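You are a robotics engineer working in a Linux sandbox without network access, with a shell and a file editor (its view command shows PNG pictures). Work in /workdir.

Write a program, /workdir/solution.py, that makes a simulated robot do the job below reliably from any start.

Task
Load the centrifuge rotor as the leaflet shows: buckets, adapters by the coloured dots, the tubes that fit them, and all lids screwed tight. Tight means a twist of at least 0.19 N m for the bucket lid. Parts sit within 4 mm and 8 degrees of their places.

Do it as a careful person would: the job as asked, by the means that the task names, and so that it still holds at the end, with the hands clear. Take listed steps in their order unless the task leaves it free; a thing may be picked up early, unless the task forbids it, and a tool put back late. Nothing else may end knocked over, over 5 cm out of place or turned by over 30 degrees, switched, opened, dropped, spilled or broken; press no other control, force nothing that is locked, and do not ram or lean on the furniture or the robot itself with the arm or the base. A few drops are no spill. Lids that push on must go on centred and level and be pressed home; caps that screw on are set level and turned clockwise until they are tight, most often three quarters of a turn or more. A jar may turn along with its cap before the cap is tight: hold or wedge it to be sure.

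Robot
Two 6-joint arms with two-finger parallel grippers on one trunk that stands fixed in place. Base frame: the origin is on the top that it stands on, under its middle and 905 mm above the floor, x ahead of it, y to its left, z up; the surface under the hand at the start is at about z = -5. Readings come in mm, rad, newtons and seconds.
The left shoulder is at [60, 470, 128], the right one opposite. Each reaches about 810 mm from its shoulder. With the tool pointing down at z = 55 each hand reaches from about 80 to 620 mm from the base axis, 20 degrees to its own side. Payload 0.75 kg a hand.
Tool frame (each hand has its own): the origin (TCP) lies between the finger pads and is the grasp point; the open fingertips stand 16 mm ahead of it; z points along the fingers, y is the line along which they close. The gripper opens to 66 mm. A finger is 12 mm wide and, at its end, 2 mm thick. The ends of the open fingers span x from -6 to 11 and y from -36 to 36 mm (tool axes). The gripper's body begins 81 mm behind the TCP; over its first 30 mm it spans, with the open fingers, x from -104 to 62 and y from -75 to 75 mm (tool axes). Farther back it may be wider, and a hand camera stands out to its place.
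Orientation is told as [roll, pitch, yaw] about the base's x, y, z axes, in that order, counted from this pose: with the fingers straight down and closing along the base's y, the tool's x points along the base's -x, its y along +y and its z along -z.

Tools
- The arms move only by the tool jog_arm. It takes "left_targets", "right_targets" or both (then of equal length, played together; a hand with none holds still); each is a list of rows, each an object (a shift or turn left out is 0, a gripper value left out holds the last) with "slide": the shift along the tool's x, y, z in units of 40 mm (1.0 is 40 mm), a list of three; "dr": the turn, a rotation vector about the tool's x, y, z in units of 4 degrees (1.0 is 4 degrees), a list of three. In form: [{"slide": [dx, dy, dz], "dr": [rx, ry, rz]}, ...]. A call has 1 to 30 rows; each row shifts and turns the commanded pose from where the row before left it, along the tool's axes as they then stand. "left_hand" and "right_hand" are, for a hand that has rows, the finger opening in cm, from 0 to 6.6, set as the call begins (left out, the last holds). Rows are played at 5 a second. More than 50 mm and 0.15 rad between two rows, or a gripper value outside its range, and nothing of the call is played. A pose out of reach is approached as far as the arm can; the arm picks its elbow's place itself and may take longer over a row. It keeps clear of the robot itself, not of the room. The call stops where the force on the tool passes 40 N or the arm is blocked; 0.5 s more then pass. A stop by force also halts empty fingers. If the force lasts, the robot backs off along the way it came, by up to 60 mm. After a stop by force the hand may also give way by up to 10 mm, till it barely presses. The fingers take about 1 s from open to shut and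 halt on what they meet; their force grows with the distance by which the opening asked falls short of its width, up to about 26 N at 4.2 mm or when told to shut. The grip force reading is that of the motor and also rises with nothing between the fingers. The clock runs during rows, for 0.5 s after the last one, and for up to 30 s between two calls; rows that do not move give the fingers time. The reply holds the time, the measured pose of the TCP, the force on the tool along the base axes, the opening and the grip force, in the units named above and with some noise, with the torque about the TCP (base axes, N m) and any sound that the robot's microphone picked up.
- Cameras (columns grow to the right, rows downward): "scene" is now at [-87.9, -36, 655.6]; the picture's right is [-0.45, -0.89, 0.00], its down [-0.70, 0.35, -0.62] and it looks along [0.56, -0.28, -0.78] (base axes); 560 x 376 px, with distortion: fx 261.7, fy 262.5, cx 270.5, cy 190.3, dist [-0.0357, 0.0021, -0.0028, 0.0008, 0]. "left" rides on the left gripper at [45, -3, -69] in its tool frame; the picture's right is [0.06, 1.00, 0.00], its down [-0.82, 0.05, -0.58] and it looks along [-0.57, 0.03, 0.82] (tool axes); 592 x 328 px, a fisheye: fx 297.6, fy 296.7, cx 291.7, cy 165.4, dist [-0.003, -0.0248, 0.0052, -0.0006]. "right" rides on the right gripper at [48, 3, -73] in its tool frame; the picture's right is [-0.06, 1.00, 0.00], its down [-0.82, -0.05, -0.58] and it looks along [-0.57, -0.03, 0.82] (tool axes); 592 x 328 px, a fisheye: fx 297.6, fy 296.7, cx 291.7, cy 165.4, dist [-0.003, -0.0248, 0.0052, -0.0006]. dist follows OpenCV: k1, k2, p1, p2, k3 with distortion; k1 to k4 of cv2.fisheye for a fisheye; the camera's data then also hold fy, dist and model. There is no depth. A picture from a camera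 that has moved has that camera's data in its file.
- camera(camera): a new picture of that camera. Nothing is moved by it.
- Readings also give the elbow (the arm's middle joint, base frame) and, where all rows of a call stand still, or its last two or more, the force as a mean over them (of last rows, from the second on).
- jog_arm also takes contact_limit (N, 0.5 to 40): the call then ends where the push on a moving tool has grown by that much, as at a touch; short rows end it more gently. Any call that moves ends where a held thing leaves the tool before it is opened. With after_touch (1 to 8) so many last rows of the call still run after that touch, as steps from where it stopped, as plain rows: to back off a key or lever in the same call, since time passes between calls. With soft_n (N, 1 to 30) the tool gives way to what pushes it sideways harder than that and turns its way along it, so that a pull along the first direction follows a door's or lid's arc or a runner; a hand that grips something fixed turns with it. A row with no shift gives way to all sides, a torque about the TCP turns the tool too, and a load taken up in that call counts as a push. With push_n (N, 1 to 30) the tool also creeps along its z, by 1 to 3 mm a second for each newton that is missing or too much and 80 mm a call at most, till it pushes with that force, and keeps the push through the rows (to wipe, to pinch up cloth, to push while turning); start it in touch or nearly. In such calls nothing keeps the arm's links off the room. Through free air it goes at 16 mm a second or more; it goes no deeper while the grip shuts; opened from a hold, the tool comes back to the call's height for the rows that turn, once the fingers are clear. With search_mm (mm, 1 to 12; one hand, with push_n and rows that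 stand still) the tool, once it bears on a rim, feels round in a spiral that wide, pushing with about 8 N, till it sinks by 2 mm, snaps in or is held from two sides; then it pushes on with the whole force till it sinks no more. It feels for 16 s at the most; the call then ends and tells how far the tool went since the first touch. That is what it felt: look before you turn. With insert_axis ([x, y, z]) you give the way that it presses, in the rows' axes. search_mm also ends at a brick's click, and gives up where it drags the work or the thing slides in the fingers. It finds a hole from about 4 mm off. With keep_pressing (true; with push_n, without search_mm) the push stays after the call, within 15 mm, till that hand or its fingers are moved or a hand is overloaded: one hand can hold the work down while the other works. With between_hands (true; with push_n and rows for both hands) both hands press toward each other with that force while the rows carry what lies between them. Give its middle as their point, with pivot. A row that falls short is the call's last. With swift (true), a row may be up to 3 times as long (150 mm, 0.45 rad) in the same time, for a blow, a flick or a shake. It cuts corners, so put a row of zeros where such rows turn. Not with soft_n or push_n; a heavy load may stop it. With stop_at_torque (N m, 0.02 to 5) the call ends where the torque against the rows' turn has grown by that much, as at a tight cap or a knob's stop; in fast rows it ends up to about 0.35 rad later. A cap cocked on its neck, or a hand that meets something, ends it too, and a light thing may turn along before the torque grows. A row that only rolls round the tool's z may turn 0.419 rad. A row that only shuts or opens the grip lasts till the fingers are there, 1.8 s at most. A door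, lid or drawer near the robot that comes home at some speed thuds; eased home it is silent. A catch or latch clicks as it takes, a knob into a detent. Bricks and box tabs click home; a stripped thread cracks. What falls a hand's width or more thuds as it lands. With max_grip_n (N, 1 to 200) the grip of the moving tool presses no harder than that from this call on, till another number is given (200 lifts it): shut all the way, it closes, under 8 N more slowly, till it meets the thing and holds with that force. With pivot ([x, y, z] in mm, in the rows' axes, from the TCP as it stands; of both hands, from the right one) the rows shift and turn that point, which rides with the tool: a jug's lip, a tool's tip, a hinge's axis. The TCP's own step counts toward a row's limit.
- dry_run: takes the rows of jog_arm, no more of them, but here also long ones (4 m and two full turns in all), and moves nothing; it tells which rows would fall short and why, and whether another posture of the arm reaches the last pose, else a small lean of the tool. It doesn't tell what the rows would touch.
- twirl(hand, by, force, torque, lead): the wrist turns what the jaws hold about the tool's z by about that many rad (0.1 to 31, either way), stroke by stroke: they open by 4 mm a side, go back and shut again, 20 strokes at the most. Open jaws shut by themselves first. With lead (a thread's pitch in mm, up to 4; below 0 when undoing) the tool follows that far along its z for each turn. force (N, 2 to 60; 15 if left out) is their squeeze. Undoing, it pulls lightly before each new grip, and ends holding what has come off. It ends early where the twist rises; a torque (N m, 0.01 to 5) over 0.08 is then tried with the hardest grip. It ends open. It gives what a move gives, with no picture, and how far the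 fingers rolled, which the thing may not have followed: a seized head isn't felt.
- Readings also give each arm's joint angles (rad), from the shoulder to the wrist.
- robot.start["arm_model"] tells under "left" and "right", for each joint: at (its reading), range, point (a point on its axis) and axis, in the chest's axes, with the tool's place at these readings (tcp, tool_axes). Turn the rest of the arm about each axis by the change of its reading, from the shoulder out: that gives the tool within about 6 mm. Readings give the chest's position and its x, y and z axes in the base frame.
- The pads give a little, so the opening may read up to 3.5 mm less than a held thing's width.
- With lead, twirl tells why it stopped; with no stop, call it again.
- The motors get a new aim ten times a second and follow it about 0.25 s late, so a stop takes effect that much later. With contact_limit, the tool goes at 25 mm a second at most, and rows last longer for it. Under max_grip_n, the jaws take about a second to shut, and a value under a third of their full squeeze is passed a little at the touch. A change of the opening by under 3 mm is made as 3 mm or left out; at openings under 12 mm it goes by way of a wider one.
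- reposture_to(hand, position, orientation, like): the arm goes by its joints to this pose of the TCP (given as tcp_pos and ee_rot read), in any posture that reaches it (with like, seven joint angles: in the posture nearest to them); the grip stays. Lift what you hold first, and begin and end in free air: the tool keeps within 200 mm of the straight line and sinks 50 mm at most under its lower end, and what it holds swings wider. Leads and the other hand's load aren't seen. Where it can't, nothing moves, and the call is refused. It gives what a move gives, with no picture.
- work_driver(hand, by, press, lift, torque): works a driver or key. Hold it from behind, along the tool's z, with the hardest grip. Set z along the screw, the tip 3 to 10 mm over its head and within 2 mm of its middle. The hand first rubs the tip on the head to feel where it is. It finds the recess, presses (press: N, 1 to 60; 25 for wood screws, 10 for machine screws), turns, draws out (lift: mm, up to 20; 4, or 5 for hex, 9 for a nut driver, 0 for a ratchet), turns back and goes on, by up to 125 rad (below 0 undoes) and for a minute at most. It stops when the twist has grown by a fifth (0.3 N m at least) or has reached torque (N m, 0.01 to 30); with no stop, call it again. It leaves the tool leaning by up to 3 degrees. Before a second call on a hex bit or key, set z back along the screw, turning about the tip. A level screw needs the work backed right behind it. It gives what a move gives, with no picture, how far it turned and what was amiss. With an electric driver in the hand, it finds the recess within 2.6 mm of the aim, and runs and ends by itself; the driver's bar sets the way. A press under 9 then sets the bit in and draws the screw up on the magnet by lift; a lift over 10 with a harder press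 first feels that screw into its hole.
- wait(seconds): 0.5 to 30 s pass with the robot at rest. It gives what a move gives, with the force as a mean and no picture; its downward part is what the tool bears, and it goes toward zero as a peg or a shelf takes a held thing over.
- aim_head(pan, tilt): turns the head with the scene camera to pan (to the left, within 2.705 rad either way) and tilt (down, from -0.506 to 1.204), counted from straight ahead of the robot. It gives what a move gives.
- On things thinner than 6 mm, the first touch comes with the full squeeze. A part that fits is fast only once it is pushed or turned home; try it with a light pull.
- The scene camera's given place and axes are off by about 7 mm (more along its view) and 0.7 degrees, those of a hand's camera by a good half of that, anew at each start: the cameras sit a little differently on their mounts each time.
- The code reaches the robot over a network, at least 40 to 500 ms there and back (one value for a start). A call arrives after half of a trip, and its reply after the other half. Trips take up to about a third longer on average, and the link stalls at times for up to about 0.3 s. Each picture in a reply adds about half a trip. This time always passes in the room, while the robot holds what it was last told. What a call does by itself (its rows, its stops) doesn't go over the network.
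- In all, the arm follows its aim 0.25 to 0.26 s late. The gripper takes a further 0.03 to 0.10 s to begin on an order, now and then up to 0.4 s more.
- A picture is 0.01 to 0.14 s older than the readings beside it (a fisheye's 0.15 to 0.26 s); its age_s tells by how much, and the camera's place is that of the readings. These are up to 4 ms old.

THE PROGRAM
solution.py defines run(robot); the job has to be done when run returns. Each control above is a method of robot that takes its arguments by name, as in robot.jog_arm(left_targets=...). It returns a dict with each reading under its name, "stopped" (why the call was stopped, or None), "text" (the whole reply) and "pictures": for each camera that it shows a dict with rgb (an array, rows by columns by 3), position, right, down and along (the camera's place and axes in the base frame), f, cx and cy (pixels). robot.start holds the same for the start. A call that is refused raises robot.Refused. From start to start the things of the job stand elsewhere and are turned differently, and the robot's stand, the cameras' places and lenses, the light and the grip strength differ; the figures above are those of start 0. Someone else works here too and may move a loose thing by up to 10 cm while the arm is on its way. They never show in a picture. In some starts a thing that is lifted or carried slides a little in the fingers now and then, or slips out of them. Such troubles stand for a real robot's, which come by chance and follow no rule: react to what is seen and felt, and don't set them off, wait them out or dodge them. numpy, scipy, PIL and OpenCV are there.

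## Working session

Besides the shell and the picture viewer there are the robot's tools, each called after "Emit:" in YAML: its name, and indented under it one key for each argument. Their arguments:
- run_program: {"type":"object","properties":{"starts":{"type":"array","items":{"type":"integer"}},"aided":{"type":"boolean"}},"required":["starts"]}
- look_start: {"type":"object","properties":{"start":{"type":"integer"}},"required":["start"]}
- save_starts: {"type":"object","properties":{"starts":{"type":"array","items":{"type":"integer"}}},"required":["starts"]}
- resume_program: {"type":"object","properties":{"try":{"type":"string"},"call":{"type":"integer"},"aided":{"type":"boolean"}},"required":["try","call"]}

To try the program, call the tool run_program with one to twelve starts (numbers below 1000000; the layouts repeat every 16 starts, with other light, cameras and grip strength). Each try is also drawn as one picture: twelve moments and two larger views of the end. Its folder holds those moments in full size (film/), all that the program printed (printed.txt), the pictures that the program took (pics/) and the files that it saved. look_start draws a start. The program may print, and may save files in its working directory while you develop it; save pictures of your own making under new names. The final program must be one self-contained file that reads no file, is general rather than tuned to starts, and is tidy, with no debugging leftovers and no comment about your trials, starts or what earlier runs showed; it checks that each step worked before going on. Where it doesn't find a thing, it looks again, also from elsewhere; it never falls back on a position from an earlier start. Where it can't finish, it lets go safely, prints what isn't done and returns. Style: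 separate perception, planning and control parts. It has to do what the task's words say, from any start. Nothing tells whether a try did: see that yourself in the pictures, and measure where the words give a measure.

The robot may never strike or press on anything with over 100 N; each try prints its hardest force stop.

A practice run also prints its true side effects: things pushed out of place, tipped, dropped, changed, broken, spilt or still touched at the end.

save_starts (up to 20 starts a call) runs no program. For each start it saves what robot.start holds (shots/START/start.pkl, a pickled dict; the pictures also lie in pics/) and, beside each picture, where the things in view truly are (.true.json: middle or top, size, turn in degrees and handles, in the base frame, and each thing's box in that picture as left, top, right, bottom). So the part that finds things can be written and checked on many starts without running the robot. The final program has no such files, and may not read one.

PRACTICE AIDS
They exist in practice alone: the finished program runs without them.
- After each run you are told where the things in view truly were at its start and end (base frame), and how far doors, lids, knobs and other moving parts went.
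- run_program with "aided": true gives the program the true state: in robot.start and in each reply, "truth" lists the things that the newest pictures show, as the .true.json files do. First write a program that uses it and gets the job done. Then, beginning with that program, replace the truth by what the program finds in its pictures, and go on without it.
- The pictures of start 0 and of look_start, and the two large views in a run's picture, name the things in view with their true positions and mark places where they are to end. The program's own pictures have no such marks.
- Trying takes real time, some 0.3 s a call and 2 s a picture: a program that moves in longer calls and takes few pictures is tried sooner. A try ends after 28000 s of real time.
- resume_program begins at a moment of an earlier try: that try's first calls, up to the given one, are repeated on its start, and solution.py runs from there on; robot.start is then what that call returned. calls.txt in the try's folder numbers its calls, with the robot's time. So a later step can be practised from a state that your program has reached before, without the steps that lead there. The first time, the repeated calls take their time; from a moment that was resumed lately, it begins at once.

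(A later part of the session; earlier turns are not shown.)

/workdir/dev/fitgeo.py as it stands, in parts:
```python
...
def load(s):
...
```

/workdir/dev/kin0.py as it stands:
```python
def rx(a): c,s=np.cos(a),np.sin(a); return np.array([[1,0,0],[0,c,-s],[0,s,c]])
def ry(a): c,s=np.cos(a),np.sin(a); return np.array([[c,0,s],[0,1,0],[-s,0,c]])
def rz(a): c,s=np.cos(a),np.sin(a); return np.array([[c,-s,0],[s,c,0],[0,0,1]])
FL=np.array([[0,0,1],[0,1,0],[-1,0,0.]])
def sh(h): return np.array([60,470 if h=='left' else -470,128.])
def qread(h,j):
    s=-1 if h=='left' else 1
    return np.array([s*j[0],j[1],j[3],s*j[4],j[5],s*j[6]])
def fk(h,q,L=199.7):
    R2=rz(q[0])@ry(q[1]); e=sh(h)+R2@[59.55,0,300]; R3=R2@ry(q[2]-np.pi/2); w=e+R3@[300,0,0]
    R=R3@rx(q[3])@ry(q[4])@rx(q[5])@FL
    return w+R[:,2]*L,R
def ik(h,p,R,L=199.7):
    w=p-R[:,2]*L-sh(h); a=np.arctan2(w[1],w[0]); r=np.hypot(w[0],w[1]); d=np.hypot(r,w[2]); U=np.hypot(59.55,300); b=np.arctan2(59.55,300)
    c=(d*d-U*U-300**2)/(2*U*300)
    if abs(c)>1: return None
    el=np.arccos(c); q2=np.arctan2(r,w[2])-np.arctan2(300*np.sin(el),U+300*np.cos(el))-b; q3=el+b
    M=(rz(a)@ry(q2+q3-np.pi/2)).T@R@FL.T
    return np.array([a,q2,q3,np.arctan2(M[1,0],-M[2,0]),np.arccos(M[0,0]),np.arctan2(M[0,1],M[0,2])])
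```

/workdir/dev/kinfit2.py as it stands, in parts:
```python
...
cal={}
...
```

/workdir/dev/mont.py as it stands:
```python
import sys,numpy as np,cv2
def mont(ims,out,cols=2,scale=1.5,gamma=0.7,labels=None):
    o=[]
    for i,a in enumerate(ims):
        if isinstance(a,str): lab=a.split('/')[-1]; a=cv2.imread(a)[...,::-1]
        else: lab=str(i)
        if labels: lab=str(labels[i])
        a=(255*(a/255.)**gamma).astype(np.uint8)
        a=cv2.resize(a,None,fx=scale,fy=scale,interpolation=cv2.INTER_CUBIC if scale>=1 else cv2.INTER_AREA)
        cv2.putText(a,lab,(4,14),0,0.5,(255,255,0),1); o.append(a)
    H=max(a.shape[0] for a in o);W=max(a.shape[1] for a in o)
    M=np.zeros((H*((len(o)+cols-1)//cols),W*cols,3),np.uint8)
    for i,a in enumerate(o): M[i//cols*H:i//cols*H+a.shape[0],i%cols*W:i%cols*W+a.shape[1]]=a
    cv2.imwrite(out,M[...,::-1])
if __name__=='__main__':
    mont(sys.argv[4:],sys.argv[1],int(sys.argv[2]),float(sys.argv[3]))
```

```bash
cd /workdir/dev && cat fitgeo.py fitgeo2.py kinfit2.py e2.py e3.py e4.py e5.py slot.py; cd ..; python3 -c "
import pickle
c=pickle.load(open('tmp/cal.pkl','rb'))
for k,v in c.items():
    if isinstance(k,tuple): print(k,v)
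"
```

```text
from v1 import *
import os
def load(s):
    L=pickle.load(open(f'runs/004_start{s}/log.pkl','rb'));mo=pickle.load(open('tmp/mounts.pkl','rb'));T=L['start']['truth'];bodies=[];ad=iter(['blue','yellow','blue','yellow'])
    for t in T:
        k={'rotor bucket':'bucket','bucket lid':'lid','tube adapter':None}.get(t['name'],t['name'][:4]) or next(ad)
        bodies.append(dict(kind=k,T=pose(rz(np.radians(t['yaw'])),t['centre'][:2]+[t['foot_top_z'][0]])))
    bodies.append(dict(kind='rotor',T=bodies[0]['T']@pose(rz(np.radians(-35)),[0,-170,0])))
    if s==0: del bodies[9]
    for b in bodies:b['T0']=b['T'].copy()
    views=[]
    for i,e in enumerate(L['log']):
        if e['tag']=='view':
            h=e['args']['camera'];p=e['reply']['pictures'][h];r=L['log'][i-1]['reply'];tool=pose(rot_of(r[h+'_ee_rot']),r[h+'_tcp_pos']);lens=Lens(p)
            views.append(dict(i=i,h=h,s=s,rgb=p['rgb'],img=cv2.GaussianBlur(p['rgb'].astype(np.float32),(0,0),.7),lens=lens,tool=tool,given=campose(p),M=mo[s,h],T=tool@mo[s,h],T0=tool@mo[s,h],mask=finger_mask(lens,mo[s,h],66,p['rgb'].shape[:2]),cmd=L['log'][i-2]['cmd'],r=r))
    return bodies,views
if __name__=='__main__':
    ims=[]
    for s,js in((0,(40,44)),(6,(3,)),(8,(45,))):
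        bodies,views=load(s)
        for j in js: coarse(views[j],bodies,G0);ims.append(show(views[j],bodies,G0))
    mont(ims,'tmp/a.png',2,1,1)
from fitgeo import *
def bundle(data,G,free,cams=True):
    nG=len(free);N=nG;
    for bodies,views in data:
        for b in bodies:b['o']=N;N+=6
        for V in views:V['o']=N;N+=6
    H=np.zeros((N,N));g=np.zeros(N);H[range(nG),range(nG)]+=1
    for bodies,views in data:
        for b in bodies+views:
            sg=np.array([.3,.3,.3,1e-4,1e-4,.006]) if 'kind' in b else np.array([15,15,15,.1,.1,.1])
            if b.get('kind')=='rotor': sg=np.array([2,2,.3,1e-4,1e-4,.2])
            d=np.r_[b['T'][:3,3]-b['T0'][:3,3],Rot.from_matrix(b['T'][:3,:3]@b['T0'][:3,:3].T).as_rotvec()];ix=b['o']+np.arange(6);H[ix,ix]+=1/sg**2;g[ix]+=d/sg**2
        for V in views:
            rs=[];I=inv(V['T']);V['H']=np.zeros((6,6))
            for k,i,q,n,w in V['e']:
                b=bodies[k];eye=app(inv(b['T']),V['T'][:3,3]);P=curves(b['kind'],eye,G)[0][i];Pw=app(b['T'],P);p,gr=grad(V['lens'],app(I,Pw),n);gw=gr@V['T'][:3,:3].T;r=((p-q)*n).sum(1)
                fr=[j for j,f in enumerate(free) if f in DEP[b['kind']]]
                Jg=[(((curves(b['kind'],eye,{**G,free[j]:G[free[j]]+.01})[0][i]-P)/.01@b['T'][:3,:3].T)*gw).sum(1)[:,None] for j in fr]
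                J=np.hstack(Jg+[gw,np.cross(Pw-b['T'][:3,3],gw),-gw,-np.cross(Pw-V['T'][:3,3],gw)]);ix=np.r_[fr,b['o']+np.arange(6),V['o']+np.arange(6)].astype(int)
                W=w/(1+(r/V['c'])**2)/1.**2;H[np.ix_(ix,ix)]+=J.T@(J*W[:,None]);g[ix]+=J.T@(W*r);rs.append(r);V['H']+=J[:,-6:].T@(J[:,-6:]*W[:,None])
            V['res']=np.concatenate(rs) if rs else np.array([9.])
    x=-np.linalg.solve(H,g)
    for j,f in enumerate(free):G[f]+=x[j]
    for bodies,views in data:
        for b in bodies+views: d=x[b['o']:b['o']+6];b['T']=pose(turn(d[3:])@b['T'][:3,:3],b['T'][:3,3]+d[:3])
DEP={k:[f for f in G0 if np.abs(curves(k,np.array([200.,100,200]),{**G0,f:G0[f]+.1})[0]-curves(k,np.array([200.,100,200]),G0)[0]).max()>0] for k in('blue','yellow','wide','slim','bucket','lid','rotor')}
if __name__=='__main__':
    data=[load(s) for s in(0,6,8)];G=dict(G0);free=sorted(set(sum(DEP.values(),[]))-{'aH'})
    for b,vs in data:
        for V in vs:coarse(V,b,G)
    for it,reach in enumerate([9,7,6,5,4,3,3,2.5,2,2]):
        for b,vs in data:
            for V in vs:measure(V,b,G,reach);V['c']=reach/4
        bundle(data,G,[]);bundle(data,G,free if it else[])
        print(it,np.percentile([np.median(np.abs(V['res'])) for b,vs in data for V in vs],[10,50,90]),flush=True)
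    print({k:round(float(v),2) for k,v in G.items()})
    for b,vs in data:
        print((inv(b[0]['T0'])@b[-1]['T'])[:3,3],np.degrees(Rot.from_matrix((inv(b[0]['T0'])@b[-1]['T'])[:3,:3]).as_rotvec()))
        for V in vs: V['img']=V['rgb']
    pickle.dump((data,G),open('tmp/geo.pkl','wb'))
    mont([show(data[s][1][j],data[s][0],G) for s,j in((0,40),(1,3),(2,45),(2,8))],'tmp/a.png',2,1,1)
src=open('/workdir/dev/kinfit.py').read().split('for bodies,views in data')[0];exec(src)
cal={}
for bodies,views in data:
    for h in('left','right'):
        vs=[V for V in views if V['h']==h and len(V['res'])>150 and np.median(abs(V['res']))<.33]
        D=np.array([diff(inv(V['tool'])@V['given'],MOUNT[h]) for V in vs]);m=D.mean(0);Mg=pose(turn(m[3:])@MOUNT[h][:3,:3],MOUNT[h][:3,3]+m[:3]);s=''
        for mode in('joint','given','tool'):
            for V in vs:
                T=V['tool'] if mode=='tool' else V['given']@inv(Mg)
                V['q']=ik(h,T[:3,3],T[:3,:3]) if mode!='joint' else qread(h,V['r'][h+'_joint angles']);V['g']=grav(h,V['q']);V['dir']=0
                V['L']=np.linalg.cholesky(np.linalg.inv(np.linalg.inv(V['H'])+np.diag([.15,.15,.15,.001,.001,.001])**2)).T
            sg=np.repeat([.03,0,0,1,.005,5,.005],[6,6,6,3,3,3,3])
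            o=least_squares(lambda x:np.concatenate([V['L']@diff(V['T'],model(V,x*sg)) for V in vs]+[x]),np.zeros(30),loss='soft_l1',max_nfev=20);x=o.x*sg;s+=' %s %d'%(mode,o.cost)
        print(vs[0]['s'],h,D.std(0),s,(x[:6]*1e3).round(),x[18:21].round(1),(x[21:24]*1e3).round(),x[24:27].round(1),(x[27:]*1e3).round())
        M=vs[0]['M'];cal[vs[0]['s'],h]=(x[:6],x[24:30],pose(turn(x[21:24])@M[:3,:3],M[:3,3]+x[18:21]))
    cal[vs[0]['s']]=[(b['kind'],b['T']) for b in bodies]
pickle.dump(cal,open('tmp/cal.pkl','wb'))
for s in(0,6,8):
    L=pickle.load(open(f'runs/004_start{s}/log.pkl','rb'))
    for h in('left','right'):
        E=[e for e in L['log'] if e['tag']=='step' and e['cmd'][0]==h]
        q=np.array([ik(h,np.array(e['reply'][h+'_tcp_pos']),rot_of(e['reply'][h+'_ee_rot'])) for e in E]);qc=np.array([ik(*e['cmd']) for e in E]);l=(qc-q)*1e3
        F=np.array([e['reply'][h+'_wrist_force'] for e in E])
        print(s,h,((np.percentile(l,97,axis=0)-np.percentile(l,3,axis=0))/2).round(1),np.ptp(F,axis=0))
class Dev2(Dev):
    def __init__(s,robot):
        super().__init__(robot); s.cmd={h:s.pose(h) for h in ('left','right')}
    def go(s,h,p,R,step=30,**k):
        p=np.array(p,float); R=rot_of(R) if np.size(R)==3 else R
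        rows=s.rows(*s.cmd[h],p,R,step,0.14)
        for i in range(0,len(rows),30): r=s.call('jog_arm',**{h+'_targets':rows[i:i+30]},**k)
        s.cmd[h]=(p,R); s.log[-1]['cmd']=(h,p,R)
        if r['stopped']: print('STOP',r['stopped'])
        return r
def run(robot):
    d=Dev2(robot); T=robot.start['truth']; rng=np.random.default_rng(1)
    B=[t for t in T if t['name']=='rotor bucket']; yaw=np.radians(B[0]['yaw'])
    rotor=np.array(B[0]['centre'])+rz(yaw)@[0,-170,0]; print(rotor)
    try:
        for h in ('left','right'):
            s=1 if h=='left' else -1
            p,R=d.cmd[h]; d.go(h,[p[0],p[1],310],[0,0,0]); d.go(h,[250,s*430,310],[0,0,0])
        d.call('aim_head',pan=float(np.arctan2(rotor[1],rotor[0]+90)),tilt=1.0); d.cam('scene')
        d.call('aim_head',pan=0,tilt=0.9); d.cam('scene')
        d.call('aim_head',pan=0.5,tilt=0.8); d.cam('scene')
        d.call('aim_head',pan=float(np.arctan2(rotor[1],rotor[0]+90)),tilt=1.0)
        for h in ('left','right'):
            s=1 if h=='left' else -1
            d.go(h,[250,s*250,310],[0,0,0])
            d.go(h,[150,s*170,170],[0,0.5,-s*1.3])
            for w in (5.2,4.0,2.0,0,6.6):
                d.call('jog_arm',**{h+'_targets':[{}]*3,h+'_hand':w}); d.cam(h,'fingers')
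            d.go(h,[200,s*170,220],[0,0,0])
            n=0; qo=None
            for k in range(20000):
                tgt=rotor+[0,0,30] if rng.random()<0.6 else np.array(T[rng.integers(16)]['centre'])
                R=rz(rng.uniform(-2.2,2.2))@ry(rng.uniform(-0.3,0.5))@rx(rng.uniform(-0.25,0.25))@DOWN
                al=R@[-0.57+rng.uniform(0,0.35),rng.uniform(-.15,.15),0.82]; c=tgt-al*rng.uniform(130,300); p=c-R@[47,0,-73]
                q=ik(h,p,R)
                if q is None or q[2]<0.5 or p[2]<(120 if np.linalg.norm(p[:2]-rotor[:2])<90 else 155) or p[0]>400 or p[0]<130 or p[1]>300 or abs(q[5])>2.6 or q[4]>2.1 or p[2]>260: continue
                if qo is not None and abs(q[5]-qo[5])>1.5: continue
                p0,R0=d.cmd[h]
                if min(p0[2],p[2])<155 and np.linalg.norm((p0-p)[:2])>80: d.go(h,[p0[0],p0[1],max(160,p0[2])],R0); d.go(h,[p[0],p[1],max(160,p[2])],R)
                d.go(h,p,R); d.call('wait',seconds=0.5); d.cam(h,'view'); qo=q; n+=1
                if n==36: break
            d.go(h,[d.cmd[h][0][0],d.cmd[h][0][1],200],d.cmd[h][1])
            p=np.array([300,s*150,200.]); d.go(h,p,[0,0,0])
            for ax in range(3):
                for st in [1.5]*8+[-1.5]*8:
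                    p[ax]+=st; d.go(h,p,[0,0,0]); d.log[-1]['tag']='step'
            d.go(h,[250,s*250,310],[0,0,0]); d.go(h,[250,s*430,310],[0,0,0])
    finally: d.save()
def run(robot):
    d=Dev(robot);a=Arm(d,'right',CAL['right']);l=Arm(d,'left',CAL['left']);RT=np.array(ROTOR)
    try:
        l.go(top([250,250,250],-1.2));d.cam('scene')
        ry0=np.arctan2(RT[1,0],RT[0,0]);ang=ry0-np.pi/2;slot=RT[:3,3]+rz(ang)@[68,0,0];slot[2]=-1;print(slot,np.degrees(ang))
        def carry(name,src,H,depth,y0,y1,zclear,zseat,wopen,xo=2):
            src=np.array(src,float);G=lambda p,y,z:top(p+[0,0,H+16-depth+z],y)@pose(t=[-xo,0,0])
            p=a.tool();p[2,3]=max(p[2,3],190);a.go(p);p=G(src,y0,0);p[2,3]=190;a.go(p,right_hand=wopen/10)
            a.go(G(src,y0,depth+12),fix=2,tag='over');d.cam('right',name+' over')
            a.go(G(src,y0,0),step=8,fix=3,tag='at');d.cam('right',name+' at');a.grip(0);d.cam('right',name+' shut');tr(d,name,src)
            a.go(G(src,y0,20),step=8,tag='lift');tr(d,name,src);a.go(G(src,y0,125));a.go(G(slot,y1,125),tag='carry')
            a.go(G(slot,y1,zclear),step=15,fix=3,tag='above');d.cam('right',name+' above');tr(d,name,slot)
            for z in np.linspace(zclear,zseat,4)[1:]: a.go(G(slot,y1,z),step=5,tag='down',free=False);tr(d,name,slot)
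            d.cam('right',name+' seat');return G
        def release(name,w):
            a.grip(w,3);tr(d,name,slot);a.go(pose(t=[0,0,30])@a.tool(),step=10,tag='up');d.cam('right',name+' done');tr(d,name,slot)
        y0=np.radians(5+45);carry('rotor bucket',[300,-81,-1],78,16,y0,ang+np.pi+np.pi/4,50,10.5,66);release('rotor bucket',66)
        carry('adapter',[358,-412,-1],90,12,0,ang+np.pi,95,14,66);release('adapter',56)
        carry('slim',[311,-587,3],115,12,0,ang+np.pi,110,18,40);release('slim',36)
        G=carry('lid',[211,-88,-1],62,18,2.5,2.9,95,84,66,0)
        for z in(81,78): a.go(G(slot,2.9,z),step=3,tag='press',free=False);tr(d,'lid',slot)
        for i in range(10):
            r=d.call('jog_arm',right_targets=[dict(dr=[0,0,1.75])]*4);print(i,a.tool()[:3,3].round(1),a.q[5].round(3),r['right_wrist_force'],r['right_wrist_torque'],r['right_grip_width'],r['stopped']);tr(d,'lid',slot)
        print(r['text'][-300:])
        tr(d,'rotor bucket',slot);release('lid',66)
    finally: d.save()
def run(robot):
    d=Dev(robot);d.call('wait',seconds=.5);a=Arm(d,'right',CAL['right']);l=Arm(d,'left',CAL['left']);RT=np.array(ROTOR)
    try:
        slot=np.array([270.2,-301.7,-1]);src=np.array([211,-88,-1.]);depth=18
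        G=lambda p,y,z:top(p+[0,0,62+16-depth+z],y)
        p=a.tool();p[2,3]=190;a.go(p);y0=2.5
        a.go(G(src,y0,130),right_hand=6.6);a.go(G(src,y0,30));a.go(G(src,y0,0),step=6,tag='at');a.grip(0)
        a.go(G(src,y0,150));y1=3.5;a.go(G(slot,y1,160));a.go(G(slot,y1,145),step=5,tag='above');d.cam('right','above');tr(d,'lid',slot)
        for z in(115,96,91,88,85,82): a.go(G(slot,y1,z),step=4,tag='down %d'%z,free=z>90);tr(d,'lid',slot);d.cam('right','down %d'%z)
        for i in range(20):
            r=d.call('jog_arm',right_targets=[dict(dr=[0,0,2],slide=[0,0,.13/40])]*2);print(i,a.tool()[:3,3].round(1),a.q[5].round(3),r['right_wrist_force'],r['right_wrist_torque'],r['right_grip_width'],r['stopped'],[k for k in r if 'right' not in k and 'left' not in k][6:-2]);tr(d,'lid',slot)
        tr(d,'rotor bucket',slot);d.cam('right','turned')
        a.grip(66,3);tr(d,'lid',slot);a.go(pose(t=[0,0,30])@a.tool(),step=10,tag='up');d.cam('right','done');tr(d,'lid',slot);tr(d,'rotor bucket',slot)
    finally: d.save()
def run(robot):
    d=Dev(robot);d.call('wait',seconds=.5);a=Arm(d,'right',CAL['right'])
    try:
        slot=np.array([270.6,-301.7,-1]);depth=18
        G=lambda p,y,z:top(p+[0,0,62+16-depth+z],y)
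        a.go(G(slot,3.5,112));a.go(G(slot,3.5,83),step=5,tag='at');a.grip(0)
        for i in range(38):
            r=d.call('jog_arm',right_targets=[dict(dr=[0,0,1],slide=[0,0,.033/40])]*2+[{}]*2);t=[t for t in r['truth'] if 'lid' in t['name'] and t['centre'][2]>80][0];b=[t for t in r['truth'] if 'rotor b' in t['name'] and t['centre'][2]>45][0]
            print(i,a.tool()[:3,3].round(1),np.degrees(a.q[5]).round(1),r['right_wrist_force'],r['right_wrist_torque'],r['right_grip_width'],r['stopped'],[(k,r[k]) for k in r if 'right' not in k and 'left' not in k][6:-2],t['centre'],t['yaw'],t['tilt'],b['yaw'],b['centre'][2])
        a.grip(66,3);tr(d,'lid',slot);a.go(pose(t=[0,0,30])@a.tool(),step=10,tag='up');d.cam('right','done');tr(d,'lid',slot);tr(d,'rotor bucket',slot)
    finally: d.save()
from v1 import *
data,G=pickle.load(open('tmp/geo.pkl','rb'))
xs=np.arange(30,100,.1);zs=np.arange(80,20,-.1);X,Z=np.meshgrid(xs,zs);ims=[]
for yy,sg in((27.5,-1),(36.5,1)):
  acc=0;n=0
  for bodies,views in data:
    T=bodies[-1]['T'].copy();T[2,3]=bodies[0]['T0'][2,3]
    for V in views:
        for k in range(4):
            for s in(1,-1):
                B=T@pose(rz(k*np.pi/2));eye=app(inv(B),V['T'][:3,3]);d=eye-[72,s*yy,55]
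                if np.linalg.norm(d)>260 or unit(d)[1]*s*sg<.5: continue
                px=V['lens'].project(app(inv(V['T'])@B,np.stack([X,0*X+s*yy,Z],-1)))
                if px.min()<0 or px[...,0].max()>590 or px[...,1].max()>326 or sample(V['mask'],px).max()>0: continue
                a=cv2.GaussianBlur(sample(V['rgb'].astype(np.float32).mean(2),px),(0,0),3);acc=acc+np.minimum(np.hypot(*np.gradient(a)),1.);n+=1
  print(n);a=np.repeat((acc/acc.max()*255).astype(np.uint8)[...,None],3,2)
  for x in range(30,100,5): cv2.line(a,((x-30)*10,0),((x-30)*10,600),(90,0,0),1);cv2.putText(a,str(x),((x-30)*10,595),0,.4,(255,255,0))
  for z in range(25,80,5): cv2.line(a,(0,(80-z)*10),(700,(80-z)*10),(90,0,0),1);cv2.putText(a,str(z),(0,(80-z)*10),0,.4,(255,255,0))
  ims.append(a)
mont(ims,'tmp/a.png',2,1,1)
(0, 'left') (array([ 0.00205445,  0.00342053, -0.00284114, -0.00899928, -0.008855  ,
       -0.03726992]), array([-2.66218135e+00,  1.63254434e-01,  2.45115853e-01,  9.36997920e-04,
       -3.34881666e-03,  5.69255670e-05]), array([[ 6.41517066e-02, -8.16996195e-01, -5.73063501e-01,
         5.54245448e+01],
       [ 9.97938222e-01,  5.36508716e-02,  3.52262570e-02,
        -2.48225655e+00],
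       [ 1.96563838e-03, -5.74141795e-01,  8.18753525e-01,
        -7.94150733e+01],
       [ 0.00000000e+00,  0.00000000e+00,  0.00000000e+00,
         1.00000000e+00]]))
(0, 'right') (array([-0.01277032,  0.00601391, -0.00188189,  0.04363474, -0.03925088,
        0.00376993]), array([-8.44232915e+00, -2.34403603e+00, -6.35509139e-01,  1.41185754e-04,
       -6.34084837e-03, -3.26614157e-04]), array([[-5.74474346e-02, -8.11834925e-01, -5.81054082e-01,
         5.11335741e+01],
       [ 9.98332108e-01, -5.00527611e-02, -2.87701944e-02,
        -2.06782335e+00],
       [-5.72671251e-03, -5.81737720e-01,  8.13356275e-01,
        -8.17779256e+01],
       [ 0.00000000e+00,  0.00000000e+00,  0.00000000e+00,
         1.00000000e+00]]))
(6, 'left') (array([ 0.00335993,  0.00099013, -0.01204411, -0.01108448, -0.01099268,
       -0.03610992]), array([-5.46443060e+00,  7.83498245e-01, -5.68800467e-01, -1.44443833e-03,
        5.16681670e-03,  9.38352847e-05]), array([[ 6.30272263e-02, -8.15208658e-01, -5.75727725e-01,
         4.26520602e+01],
       [ 9.97997438e-01,  4.83863178e-02,  4.07415940e-02,
        -5.64071020e+00],
       [-5.35555551e-03, -5.77142624e-01,  8.16625808e-01,
        -7.39787405e+01],
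       [ 0.00000000e+00,  0.00000000e+00,  0.00000000e+00,
         1.00000000e+00]]))
(6, 'right') (array([ 0.00824762,  0.00258772,  0.00567814, -0.02642625, -0.00189023,
        0.03841791]), array([ 1.70841565e+00,  1.46910056e+00,  1.19357537e-01, -2.72356421e-03,
       -4.75182631e-03,  2.19967648e-04]), array([[-5.81490235e-02, -8.14894044e-01, -5.76685693e-01,
         4.80710891e+01],
       [ 9.98297850e-01, -4.48713634e-02, -3.72553692e-02,
         5.03931127e+00],
       [ 4.48250516e-03, -5.77870451e-01,  8.16116198e-01,
        -7.57622417e+01],
       [ 0.00000000e+00,  0.00000000e+00,  0.00000000e+00,
         1.00000000e+00]]))
(8, 'left') (array([-0.00086876,  0.00607524,  0.00347478,  0.00131943, -0.02423975,
        0.00121385]), array([-4.00872894e+00, -1.08721722e-01,  3.61497037e-01, -1.86201269e-03,
       -5.65840551e-03, -2.55004496e-05]), array([[ 6.68893735e-02, -8.18438791e-01, -5.70687092e-01,
         4.58927623e+01],
       [ 9.97745284e-01,  5.17187093e-02,  4.27729300e-02,
        -6.87242165e+00],
       [-5.49182534e-03, -5.72261409e-01,  8.20052876e-01,
        -6.97750323e+01],
       [ 0.00000000e+00,  0.00000000e+00,  0.00000000e+00,
         1.00000000e+00]]))
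(8, 'right') (array([ 1.09123316e-02, -8.48924681e-05,  7.46566375e-03, -3.30071340e-02,
       -2.17829699e-02,  2.19819033e-03]), array([-2.17717346e+00,  1.28944866e+00,  7.79582966e-02, -3.45935534e-03,
       -4.45802090e-03,  2.84698285e-04]), array([[-6.24145661e-02, -8.13693437e-01, -5.77933743e-01,
         4.87346738e+01],
       [ 9.98049521e-01, -5.16138814e-02, -3.51163978e-02,
         2.12982257e+00],
       [-1.25542125e-03, -5.78998270e-01,  8.15327803e-01,
        -7.24486213e+01],
       [ 0.00000000e+00,  0.00000000e+00,  0.00000000e+00,
         1.00000000e+00]]))
```

View /workdir/tmp/sc0.png

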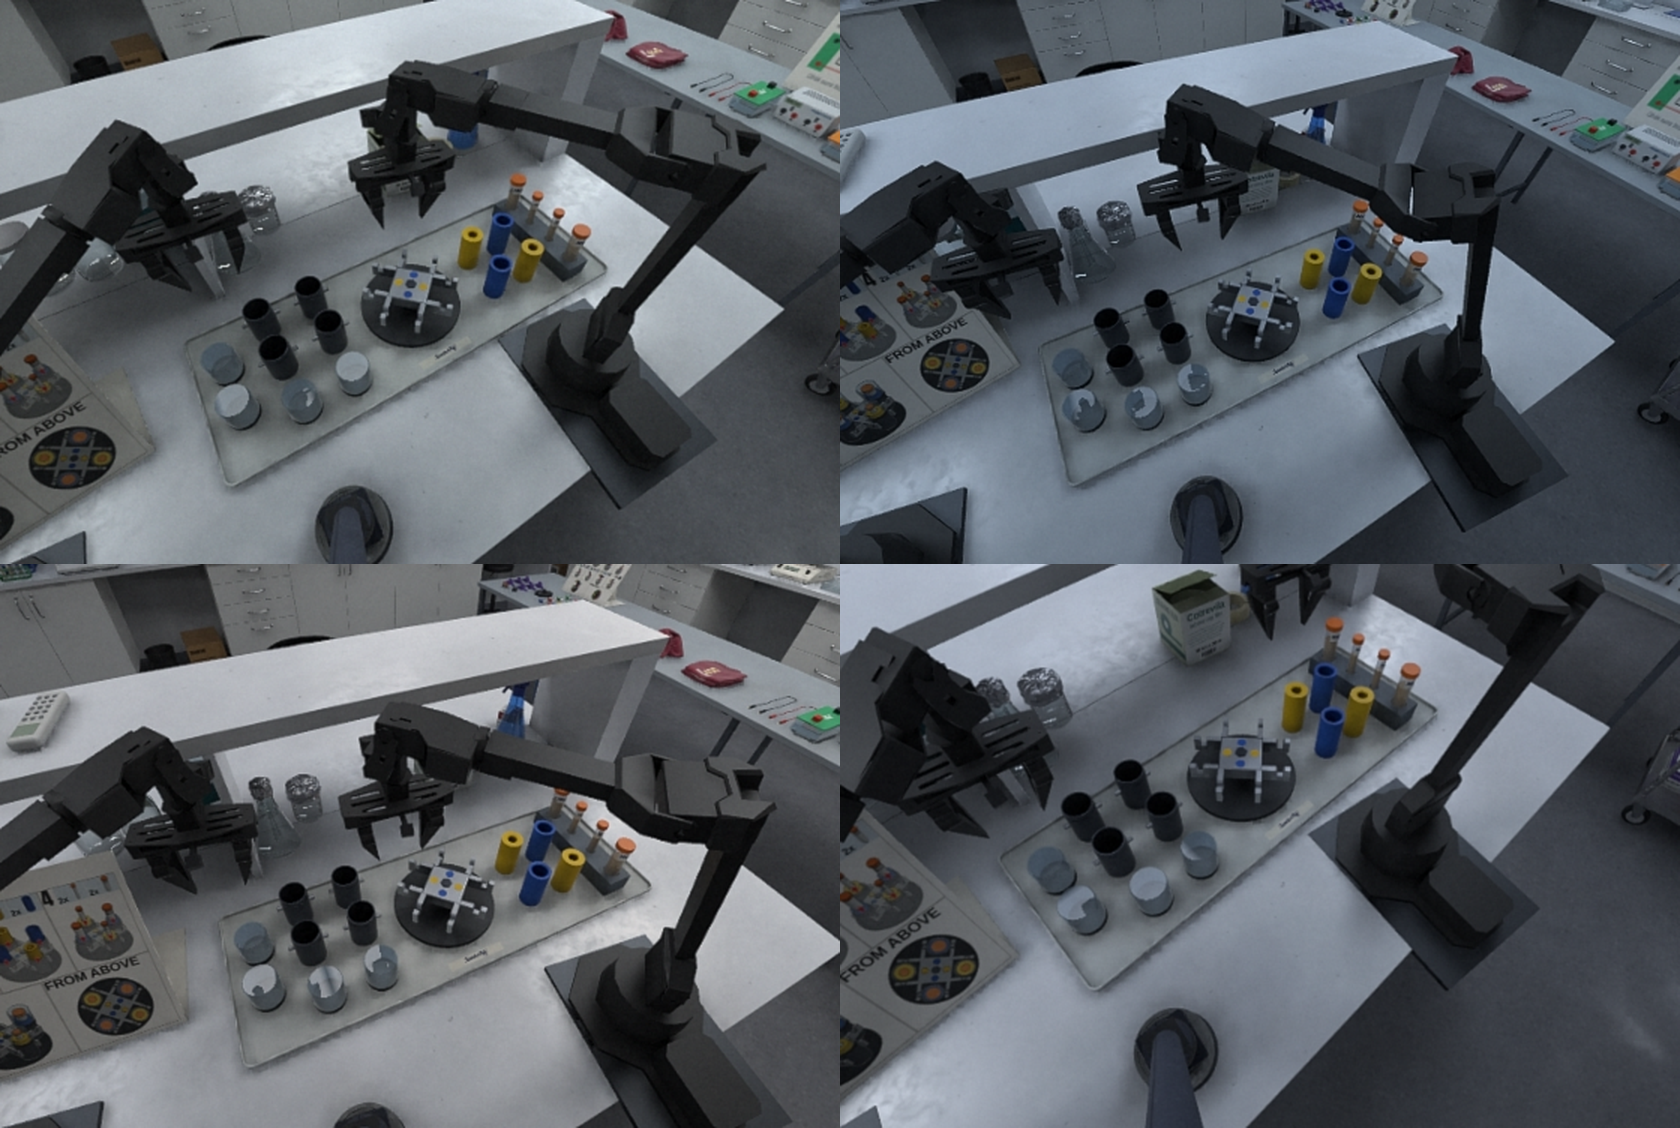

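View /workdir/tmp/sc1.png

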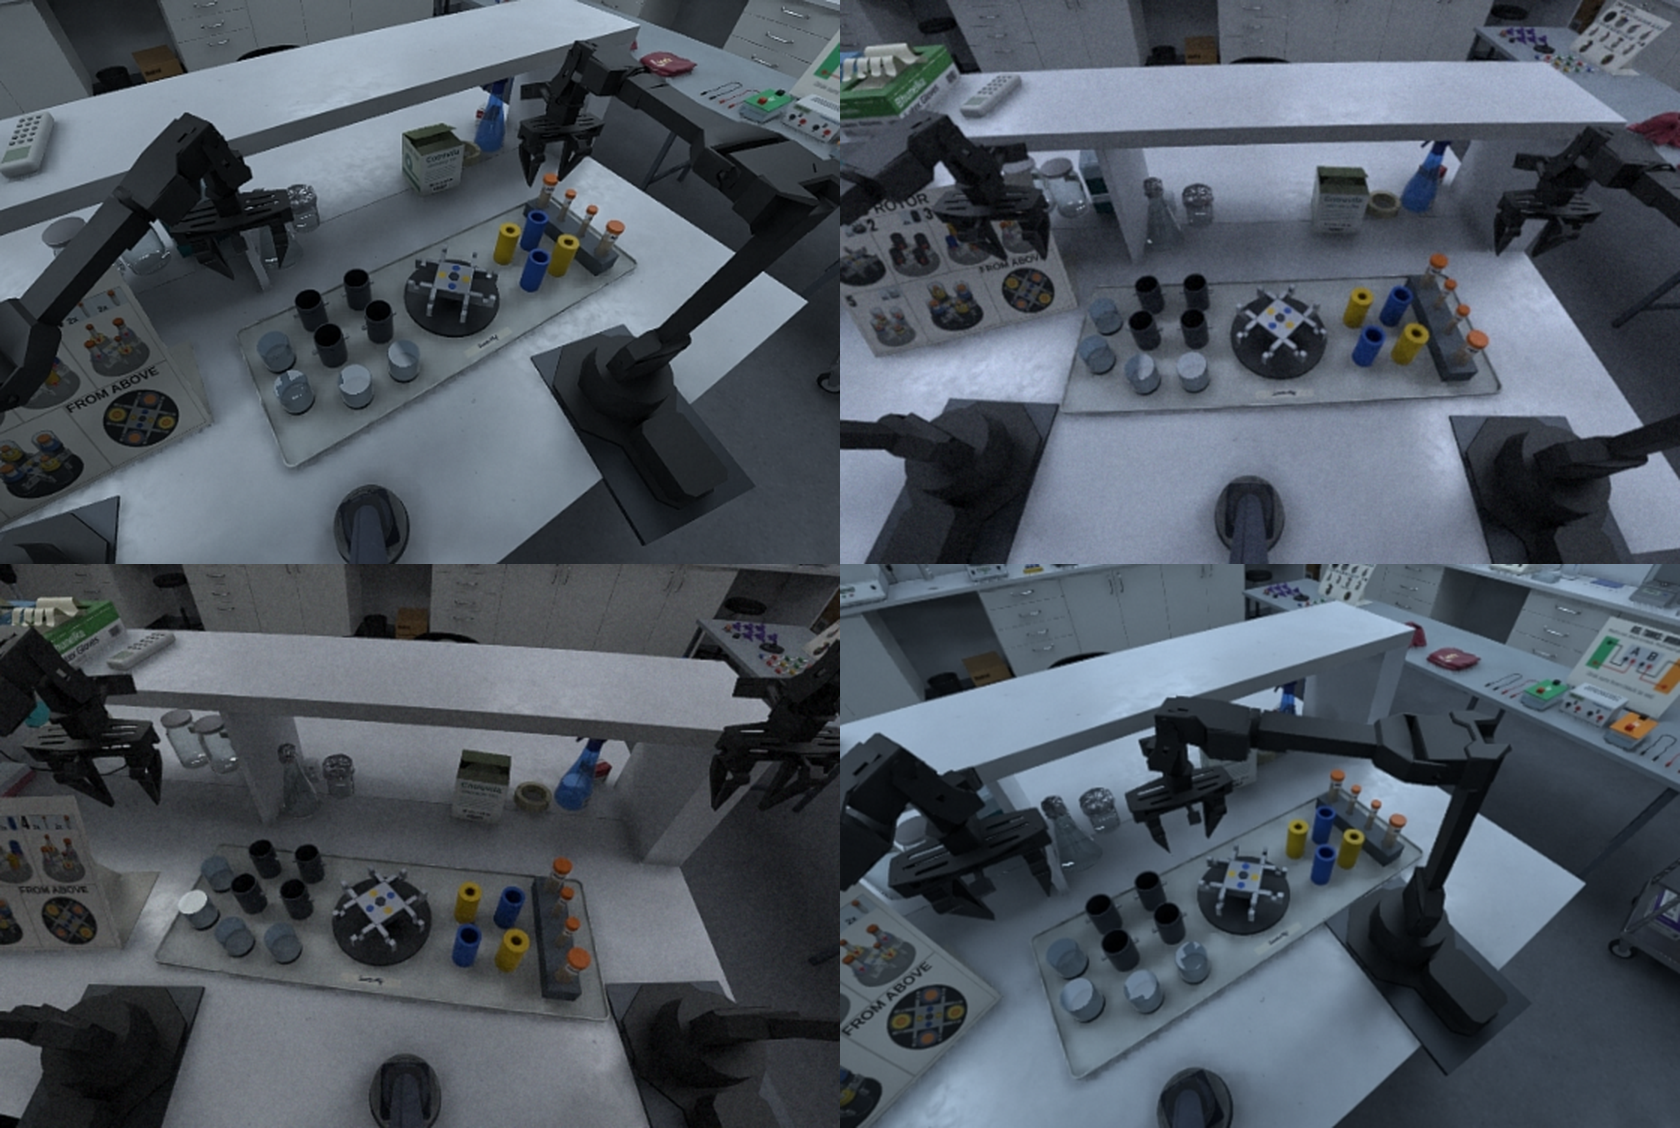

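View /workdir/tmp/a.png

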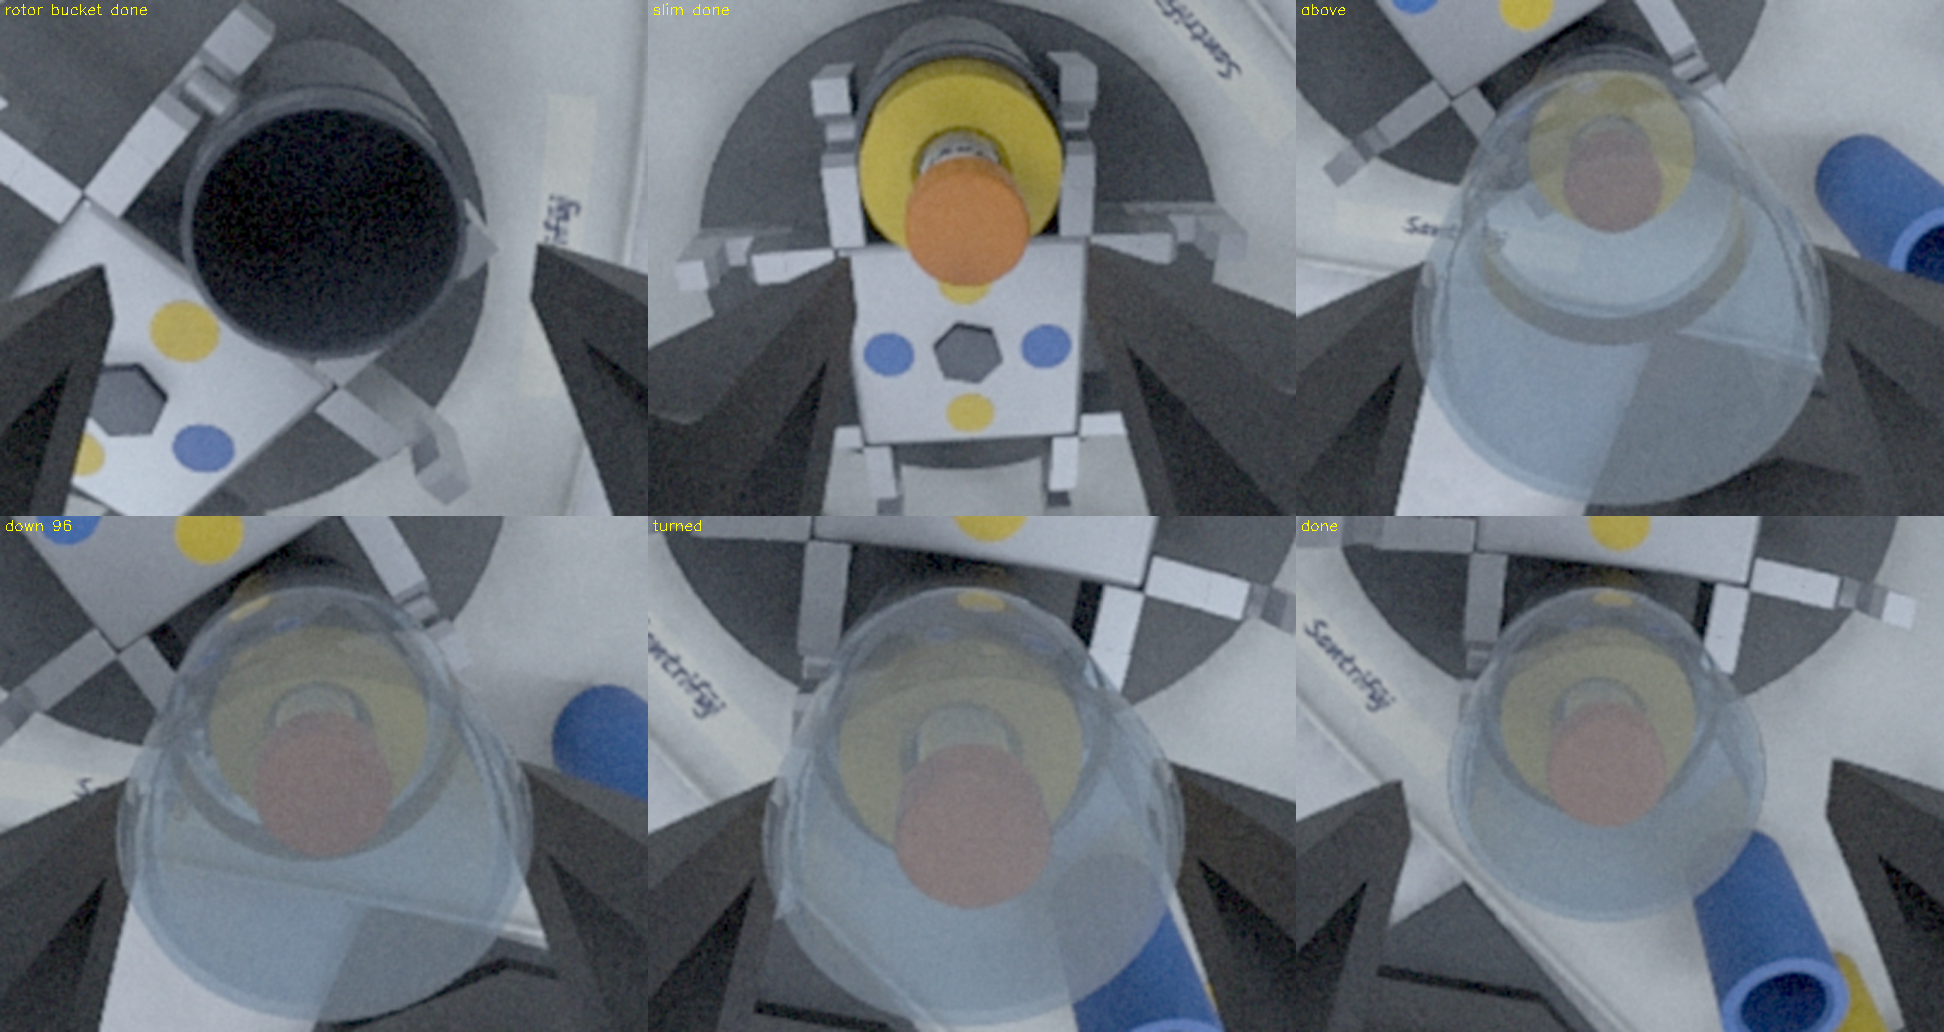

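```bash
cd /workdir && cat > tmp/tab2.py <<'E'
import pickle,numpy as np,sys
sys.path.insert(0,'dev')
from v0 import *
for s in [0,1,2,3,4,5,6,7,8,10,11,12,13,14,15]:
    d=pickle.load(open(f'shots/{s}/start.pkl','rb'))
    import json,glob
    T=json.load(open(glob.glob(f'shots/{s}/pics/*scene*.true.json')[0]))
    T=T if isinstance(T,list) else T.get('things',T)
    B=[t for t in T if t['name']=='rotor bucket'];yaw=np.radians(B[0]['yaw']);ro=np.array(B[0]['centre'])+rz(yaw)@[0,-170,0]
    f=lambda p:'%d/%d'%tuple(np.hypot(*(np.array(p[:2])-sh(h)[:2])) for h in('left','right'))
    print(s,ro[:2].round(),B[0]['yaw'],[t['yaw'] for t in B],'L',np.round(d['left_tcp_pos']),'R',np.round(d['right_tcp_pos']))
    print('   slots',[f(ro+rz(yaw+np.pi/4+k*np.pi/2)@[68,0,0]) for k in range(4)],'B',[f(t['centre']) for t in B],'Lid',[f(t['centre']) for t in T if 'lid' in t['name']])
    print('   A',[f(t['centre']) for t in T if 'adap' in t['name']],'T',[f(t['centre']) for t in T if t['name'][:4] in('wide','slim')])
print(T[0],T[-1]); print([t['name'] for t in T])
print(d['text'])
E
python3 tmp/tab2.py; python3 -c "
import pickle
d,G=pickle.load(open('/workdir/tmp/geo.pkl','rb'))
" 2>&1 | tail -1; cd dev; python3 -c "
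from v1 import *
d,G=pickle.load(open('/workdir/tmp/geo.pkl','rb'));print({k:round(float(v),2) for k,v in G.items()})"
```

```text
0 [ 315. -250.] 5.0 [5.0, 5.0, 5.0, 5.0] L [351.  55. 232.] R [ 338. -247.  234.]
   slots ['731/403', '706/332', '800/269', '823/353'] B ['601/457', '507/541', '635/516', '548/591'] Lid ['578/410', '484/497', '406/602', '448/641']
   A ['913/213', '930/303', '1008/304', '992/215'] T ['1078/224', '1086/276', '1111/389', '1097/331']
1 [ 317. -194.] 8.0 [8.0, 8.0, 8.0, 8.0] L [316. 161. 228.] R [ 336. -112.  258.]
   slots ['678/444', '655/375', '750/309', '770/389'] B ['548/501', '453/585', '581/558', '493/634'] Lid ['528/454', '435/541', '354/645', '392/685']
   A ['865/244', '880/331', '958/324', '945/234'] T ['1031/223', '1038/281', '1060/400', '1047/340']
2 [ 351. -241.] 7.0 [7.0, 7.0, 7.0, 7.0] L [335. 114. 228.] R [ 323. -144.  228.]
   slots ['736/436', '709/360', '803/304', '827/391'] B ['605/480', '512/559', '641/544', '554/615'] Lid ['581/427', '489/509', '411/615', '453/659']
   A ['917/258', '935/348', '1013/352', '996/262'] T ['1082/267', '1089/320', '1116/434', '1100/377']
3 [ 332. -338.] 7.0 [7.0, 7.0, 7.0, 7.0] L [290.  17. 235.] R [ 396. -470.  231.]
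   slots ['816/364', '796/279', '891/242', '909/337'] B ['686/391', '590/465', '714/461', '622/525'] Lid ['669/332', '575/412', '490/517', '521/564']
   A ['1006/237', '1020/324', '1098/349', '1085/271'] T ['1173/306', '1178/349', '1199/448', '1187/396']
4 [ 346. -278.] 11.0 [11.0, 11.0, 11.0, 11.0] L [349.  59. 231.] R [ 396. -471.  226.]
   slots ['763/408', '746/325', '841/283', '857/375'] B ['634/439', '536/513', '658/509', '565/573'] Lid ['621/379', '526/458', '439/562', '465/611']
   A ['957/262', '968/351', '1047/368', '1037/284'] T ['1125/304', '1129/353', '1147/461', '1137/406']
5 [329. -52.] 4.0 [4.0, 4.0, 4.0, 4.0] L [316. 371. 256.] R [ 396. -470.  205.]
   slots ['565/564', '524/511', '615/430', '650/492'] B ['435/641', '354/731', '489/688', '418/772'] Lid ['395/604', '308/694', '258/798', '328/832']
   A ['725/333', '751/403', '827/363', '804/283'] T ['886/216', '897/276', '933/398', '913/337']
6 [305.  45.] -8.0 [-8.0, -8.0, -8.0, -8.0] L [326. 391. 315.] R [ 300. -470.  326.]
   slots ['487/631', '423/604', '503/510', '558/542'] B ['372/734', '323/831', '447/760', '408/854'] Lid ['304/717', '244/812', '257/911', '347/929']
   A ['603/394', '645/430', '714/361', '677/319'] T ['752/223', '771/252', '823/338', '796/292']
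7 [ 304. -253.] 4.0 [4.0, 4.0, 4.0, 4.0] L [275.  93. 283.] R [ 315. -162.  229.]
   slots ['730/394', '704/325', '799/259', '822/342'] B ['599/451', '505/536', '634/508', '546/584'] Lid ['577/405', '484/493', '405/598', '445/636']
   A ['913/202', '930/291', '1008/293', '991/204'] T ['1078/215', '1085/266', '1110/378', '1096/321']
8 [318. -66.] 2.0 [2.0, 2.0, 2.0, 2.0] L [312. 280. 302.] R [ 402. -598.  218.]
   slots ['573/546', '531/496', '622/412', '658/471'] B ['444/626', '363/718', '498/671', '428/756'] Lid ['403/592', '317/683', '266/787', '337/817']
   A ['733/313', '760/381', '835/340', '811/261'] T ['893/192', '905/252', '941/374', '921/312']
10 [268.  32.] -9.0 [-9.0, -9.0, -9.0, -9.0] L [330. 427. 316.] R [ 300. -470.  325.]
   slots ['477/602', '418/582', '501/486', '551/511'] B ['357/710', '304/807', '431/730', '387/827'] Lid ['295/699', '228/794', '233/891', '322/904']
   A ['604/369', '642/395', '713/324', '680/291'] T ['756/196', '774/215', '822/292', '796/249']
11 [ 322. -283.] 0.0 [0.0, 0.0, 0.0, 0.0] L [350.  56. 227.] R [ 291. -202.  309.]
   slots ['770/389', '736/317', '829/255', '859/339'] B ['639/442', '549/526', '681/501', '597/576'] Lid ['607/396', '517/483', '449/588', '499/627']
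   A ['939/202', '963/291', '1039/296', '1018/209'] T ['1100/223', '1112/273', '1144/383', '1126/327']
12 [ 334. -238.] 11.0 [11.0, 11.0, 11.0, 11.0] L [330. 128. 234.] R [ 312. -168.  234.]
   slots ['722/425', '704/347', '799/294', '815/383'] B ['592/466', '495/544', '620/530', '528/600'] Lid ['578/411', '483/495', '397/599', '427/644']
   A ['915/250', '926/340', '1005/347', '994/258'] T ['1082/267', '1087/320', '1105/432', '1094/375']
13 [ 298. -325.] 8.0 [8.0, 8.0, 8.0, 8.0] L [290.  -1. 225.] R [ 396. -470.  223.]
   slots ['791/342', '776/260', '872/216', '885/309'] B ['662/379', '565/457', '684/445', '590/513'] Lid ['653/324', '558/408', '468/514', '490/557']
   A ['989/205', '998/293', '1077/318', '1068/240'] T ['1157/280', '1160/320', '1176/417', '1167/367']
14 [ 311. -245.] 3.0 [3.0, 3.0, 3.0, 3.0] L [346.  77. 235.] R [ 318. -156.  236.]
   slots ['727/404', '698/336', '792/269', '817/350'] B ['596/463', '504/548', '633/519', '548/597'] Lid ['569/419', '477/507', '403/612', '448/649']
   A ['903/206', '924/294', '1001/292', '982/203'] T ['1068/208', '1077/260', '1104/374', '1088/316']
15 [ 339. -232.] 10.0 [10.0, 10.0, 10.0, 10.0] L [327. 136. 228.] R [ 350. -230.  251.]
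   slots ['720/432', '699/355', '795/300', '813/388'] B ['590/475', '493/554', '619/539', '528/610'] Lid ['574/421', '479/504', '394/608', '428/653']
   A ['910/258', '923/347', '1001/352', '989/264'] T ['1076/269', '1081/322', '1102/436', '1090/378']
{'name': 'rotor bucket', 'centre': [309.0, -65.0, 33.0], 'size': [52.0, 72.0, 78.0], 'yaw': 10.0, 'tilt': 0, 'foot_top_z': [-6.0, 72.0], 'box': [208, 160, 237, 196]} {'name': 'bucket lid', 'centre': [320.0, 130.0, 25.0], 'size': [57.0, 57.0, 62.0], 'yaw': -80.0, 'tilt': 0, 'foot_top_z': [-6.0, 56.0], 'box': [123, 186, 157, 221]}
['rotor bucket', 'tube adapter', 'wide culture tube', 'rotor bucket', 'tube adapter', 'slim culture tube', 'rotor bucket', 'tube adapter', 'wide culture tube', 'rotor bucket', 'tube adapter', 'slim culture tube', 'bucket lid', 'bucket lid', 'bucket lid', 'bucket lid']
time: 0.0
left_tcp_pos: [327.2, 136.0, 228.2]
left_ee_rot: [0.009, 0.009, 0.0]
left_wrist_force: [-0.4, 0.1, -0.2]
left_wrist_torque: [-0.02, -0.02, 0.01]
left_grip_width: 66.0
left_grasp_force: 0.1
left_joint angles: [0.895, 0.248, 0.0, 1.244, 0.0, 1.662, 0.895]
left_elbow: [142.0, 368.1, 404.0]
right_tcp_pos: [349.6, -230.4, 250.6]
right_ee_rot: [-0.01, 0.01, 0.0]
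right_wrist_force: [-0.4, -0.5, 0.1]
right_wrist_torque: [0.01, 0.01, -0.02]
right_grip_width: 66.0
right_grasp_force: 0.0
right_joint angles: [0.691, 0.068, 0.0, 1.412, -0.002, 1.676, 0.691]
right_elbow: [121.0, -419.1, 423.1]
chest position: [-0.0, 0.0, 128.0]
chest axes: [[1.0, 0.0, 0.0], [0.0, 1.0, 0.0], [0.0, 0.0, 1.0]]
head pan, tilt: [-0.374, 1.044]
ModuleNotFoundError: No module named 'v0'
{'aR': 21.48, 'aH': 90.0, 'bl': 15.42, 'ye': 9.11, 'wR': 16.78, 'sR': 10.78, 'wC': 10.39, 'sC': 10.49, 'tH': 114.4, 'bR': 25.56, 'bN': 23.19, 'bI': 23.18, 'bH': 78.24, 'pZ': 45.72, 'aZ': 1.81, 'aB': 20.92, 'bZ': 3.14, 'bB': 25.58, 'pR': 3.48, 'pL': 35.56, 'lR': 28.65, 'lT': 27.05, 'lH': 61.07, 'lB': 11.43, 'dR': 99.73, 'dH': 8.54, 'hub': 35.37, 'hZ': 65.57, 'dot': 24.03, 'dr': 7.84, 'fi': 27.38, 'fo': 36.62, 'fZ': 65.73, 'fE': 88.0, 'fP': 71.0, 'fT': 64.0}
```

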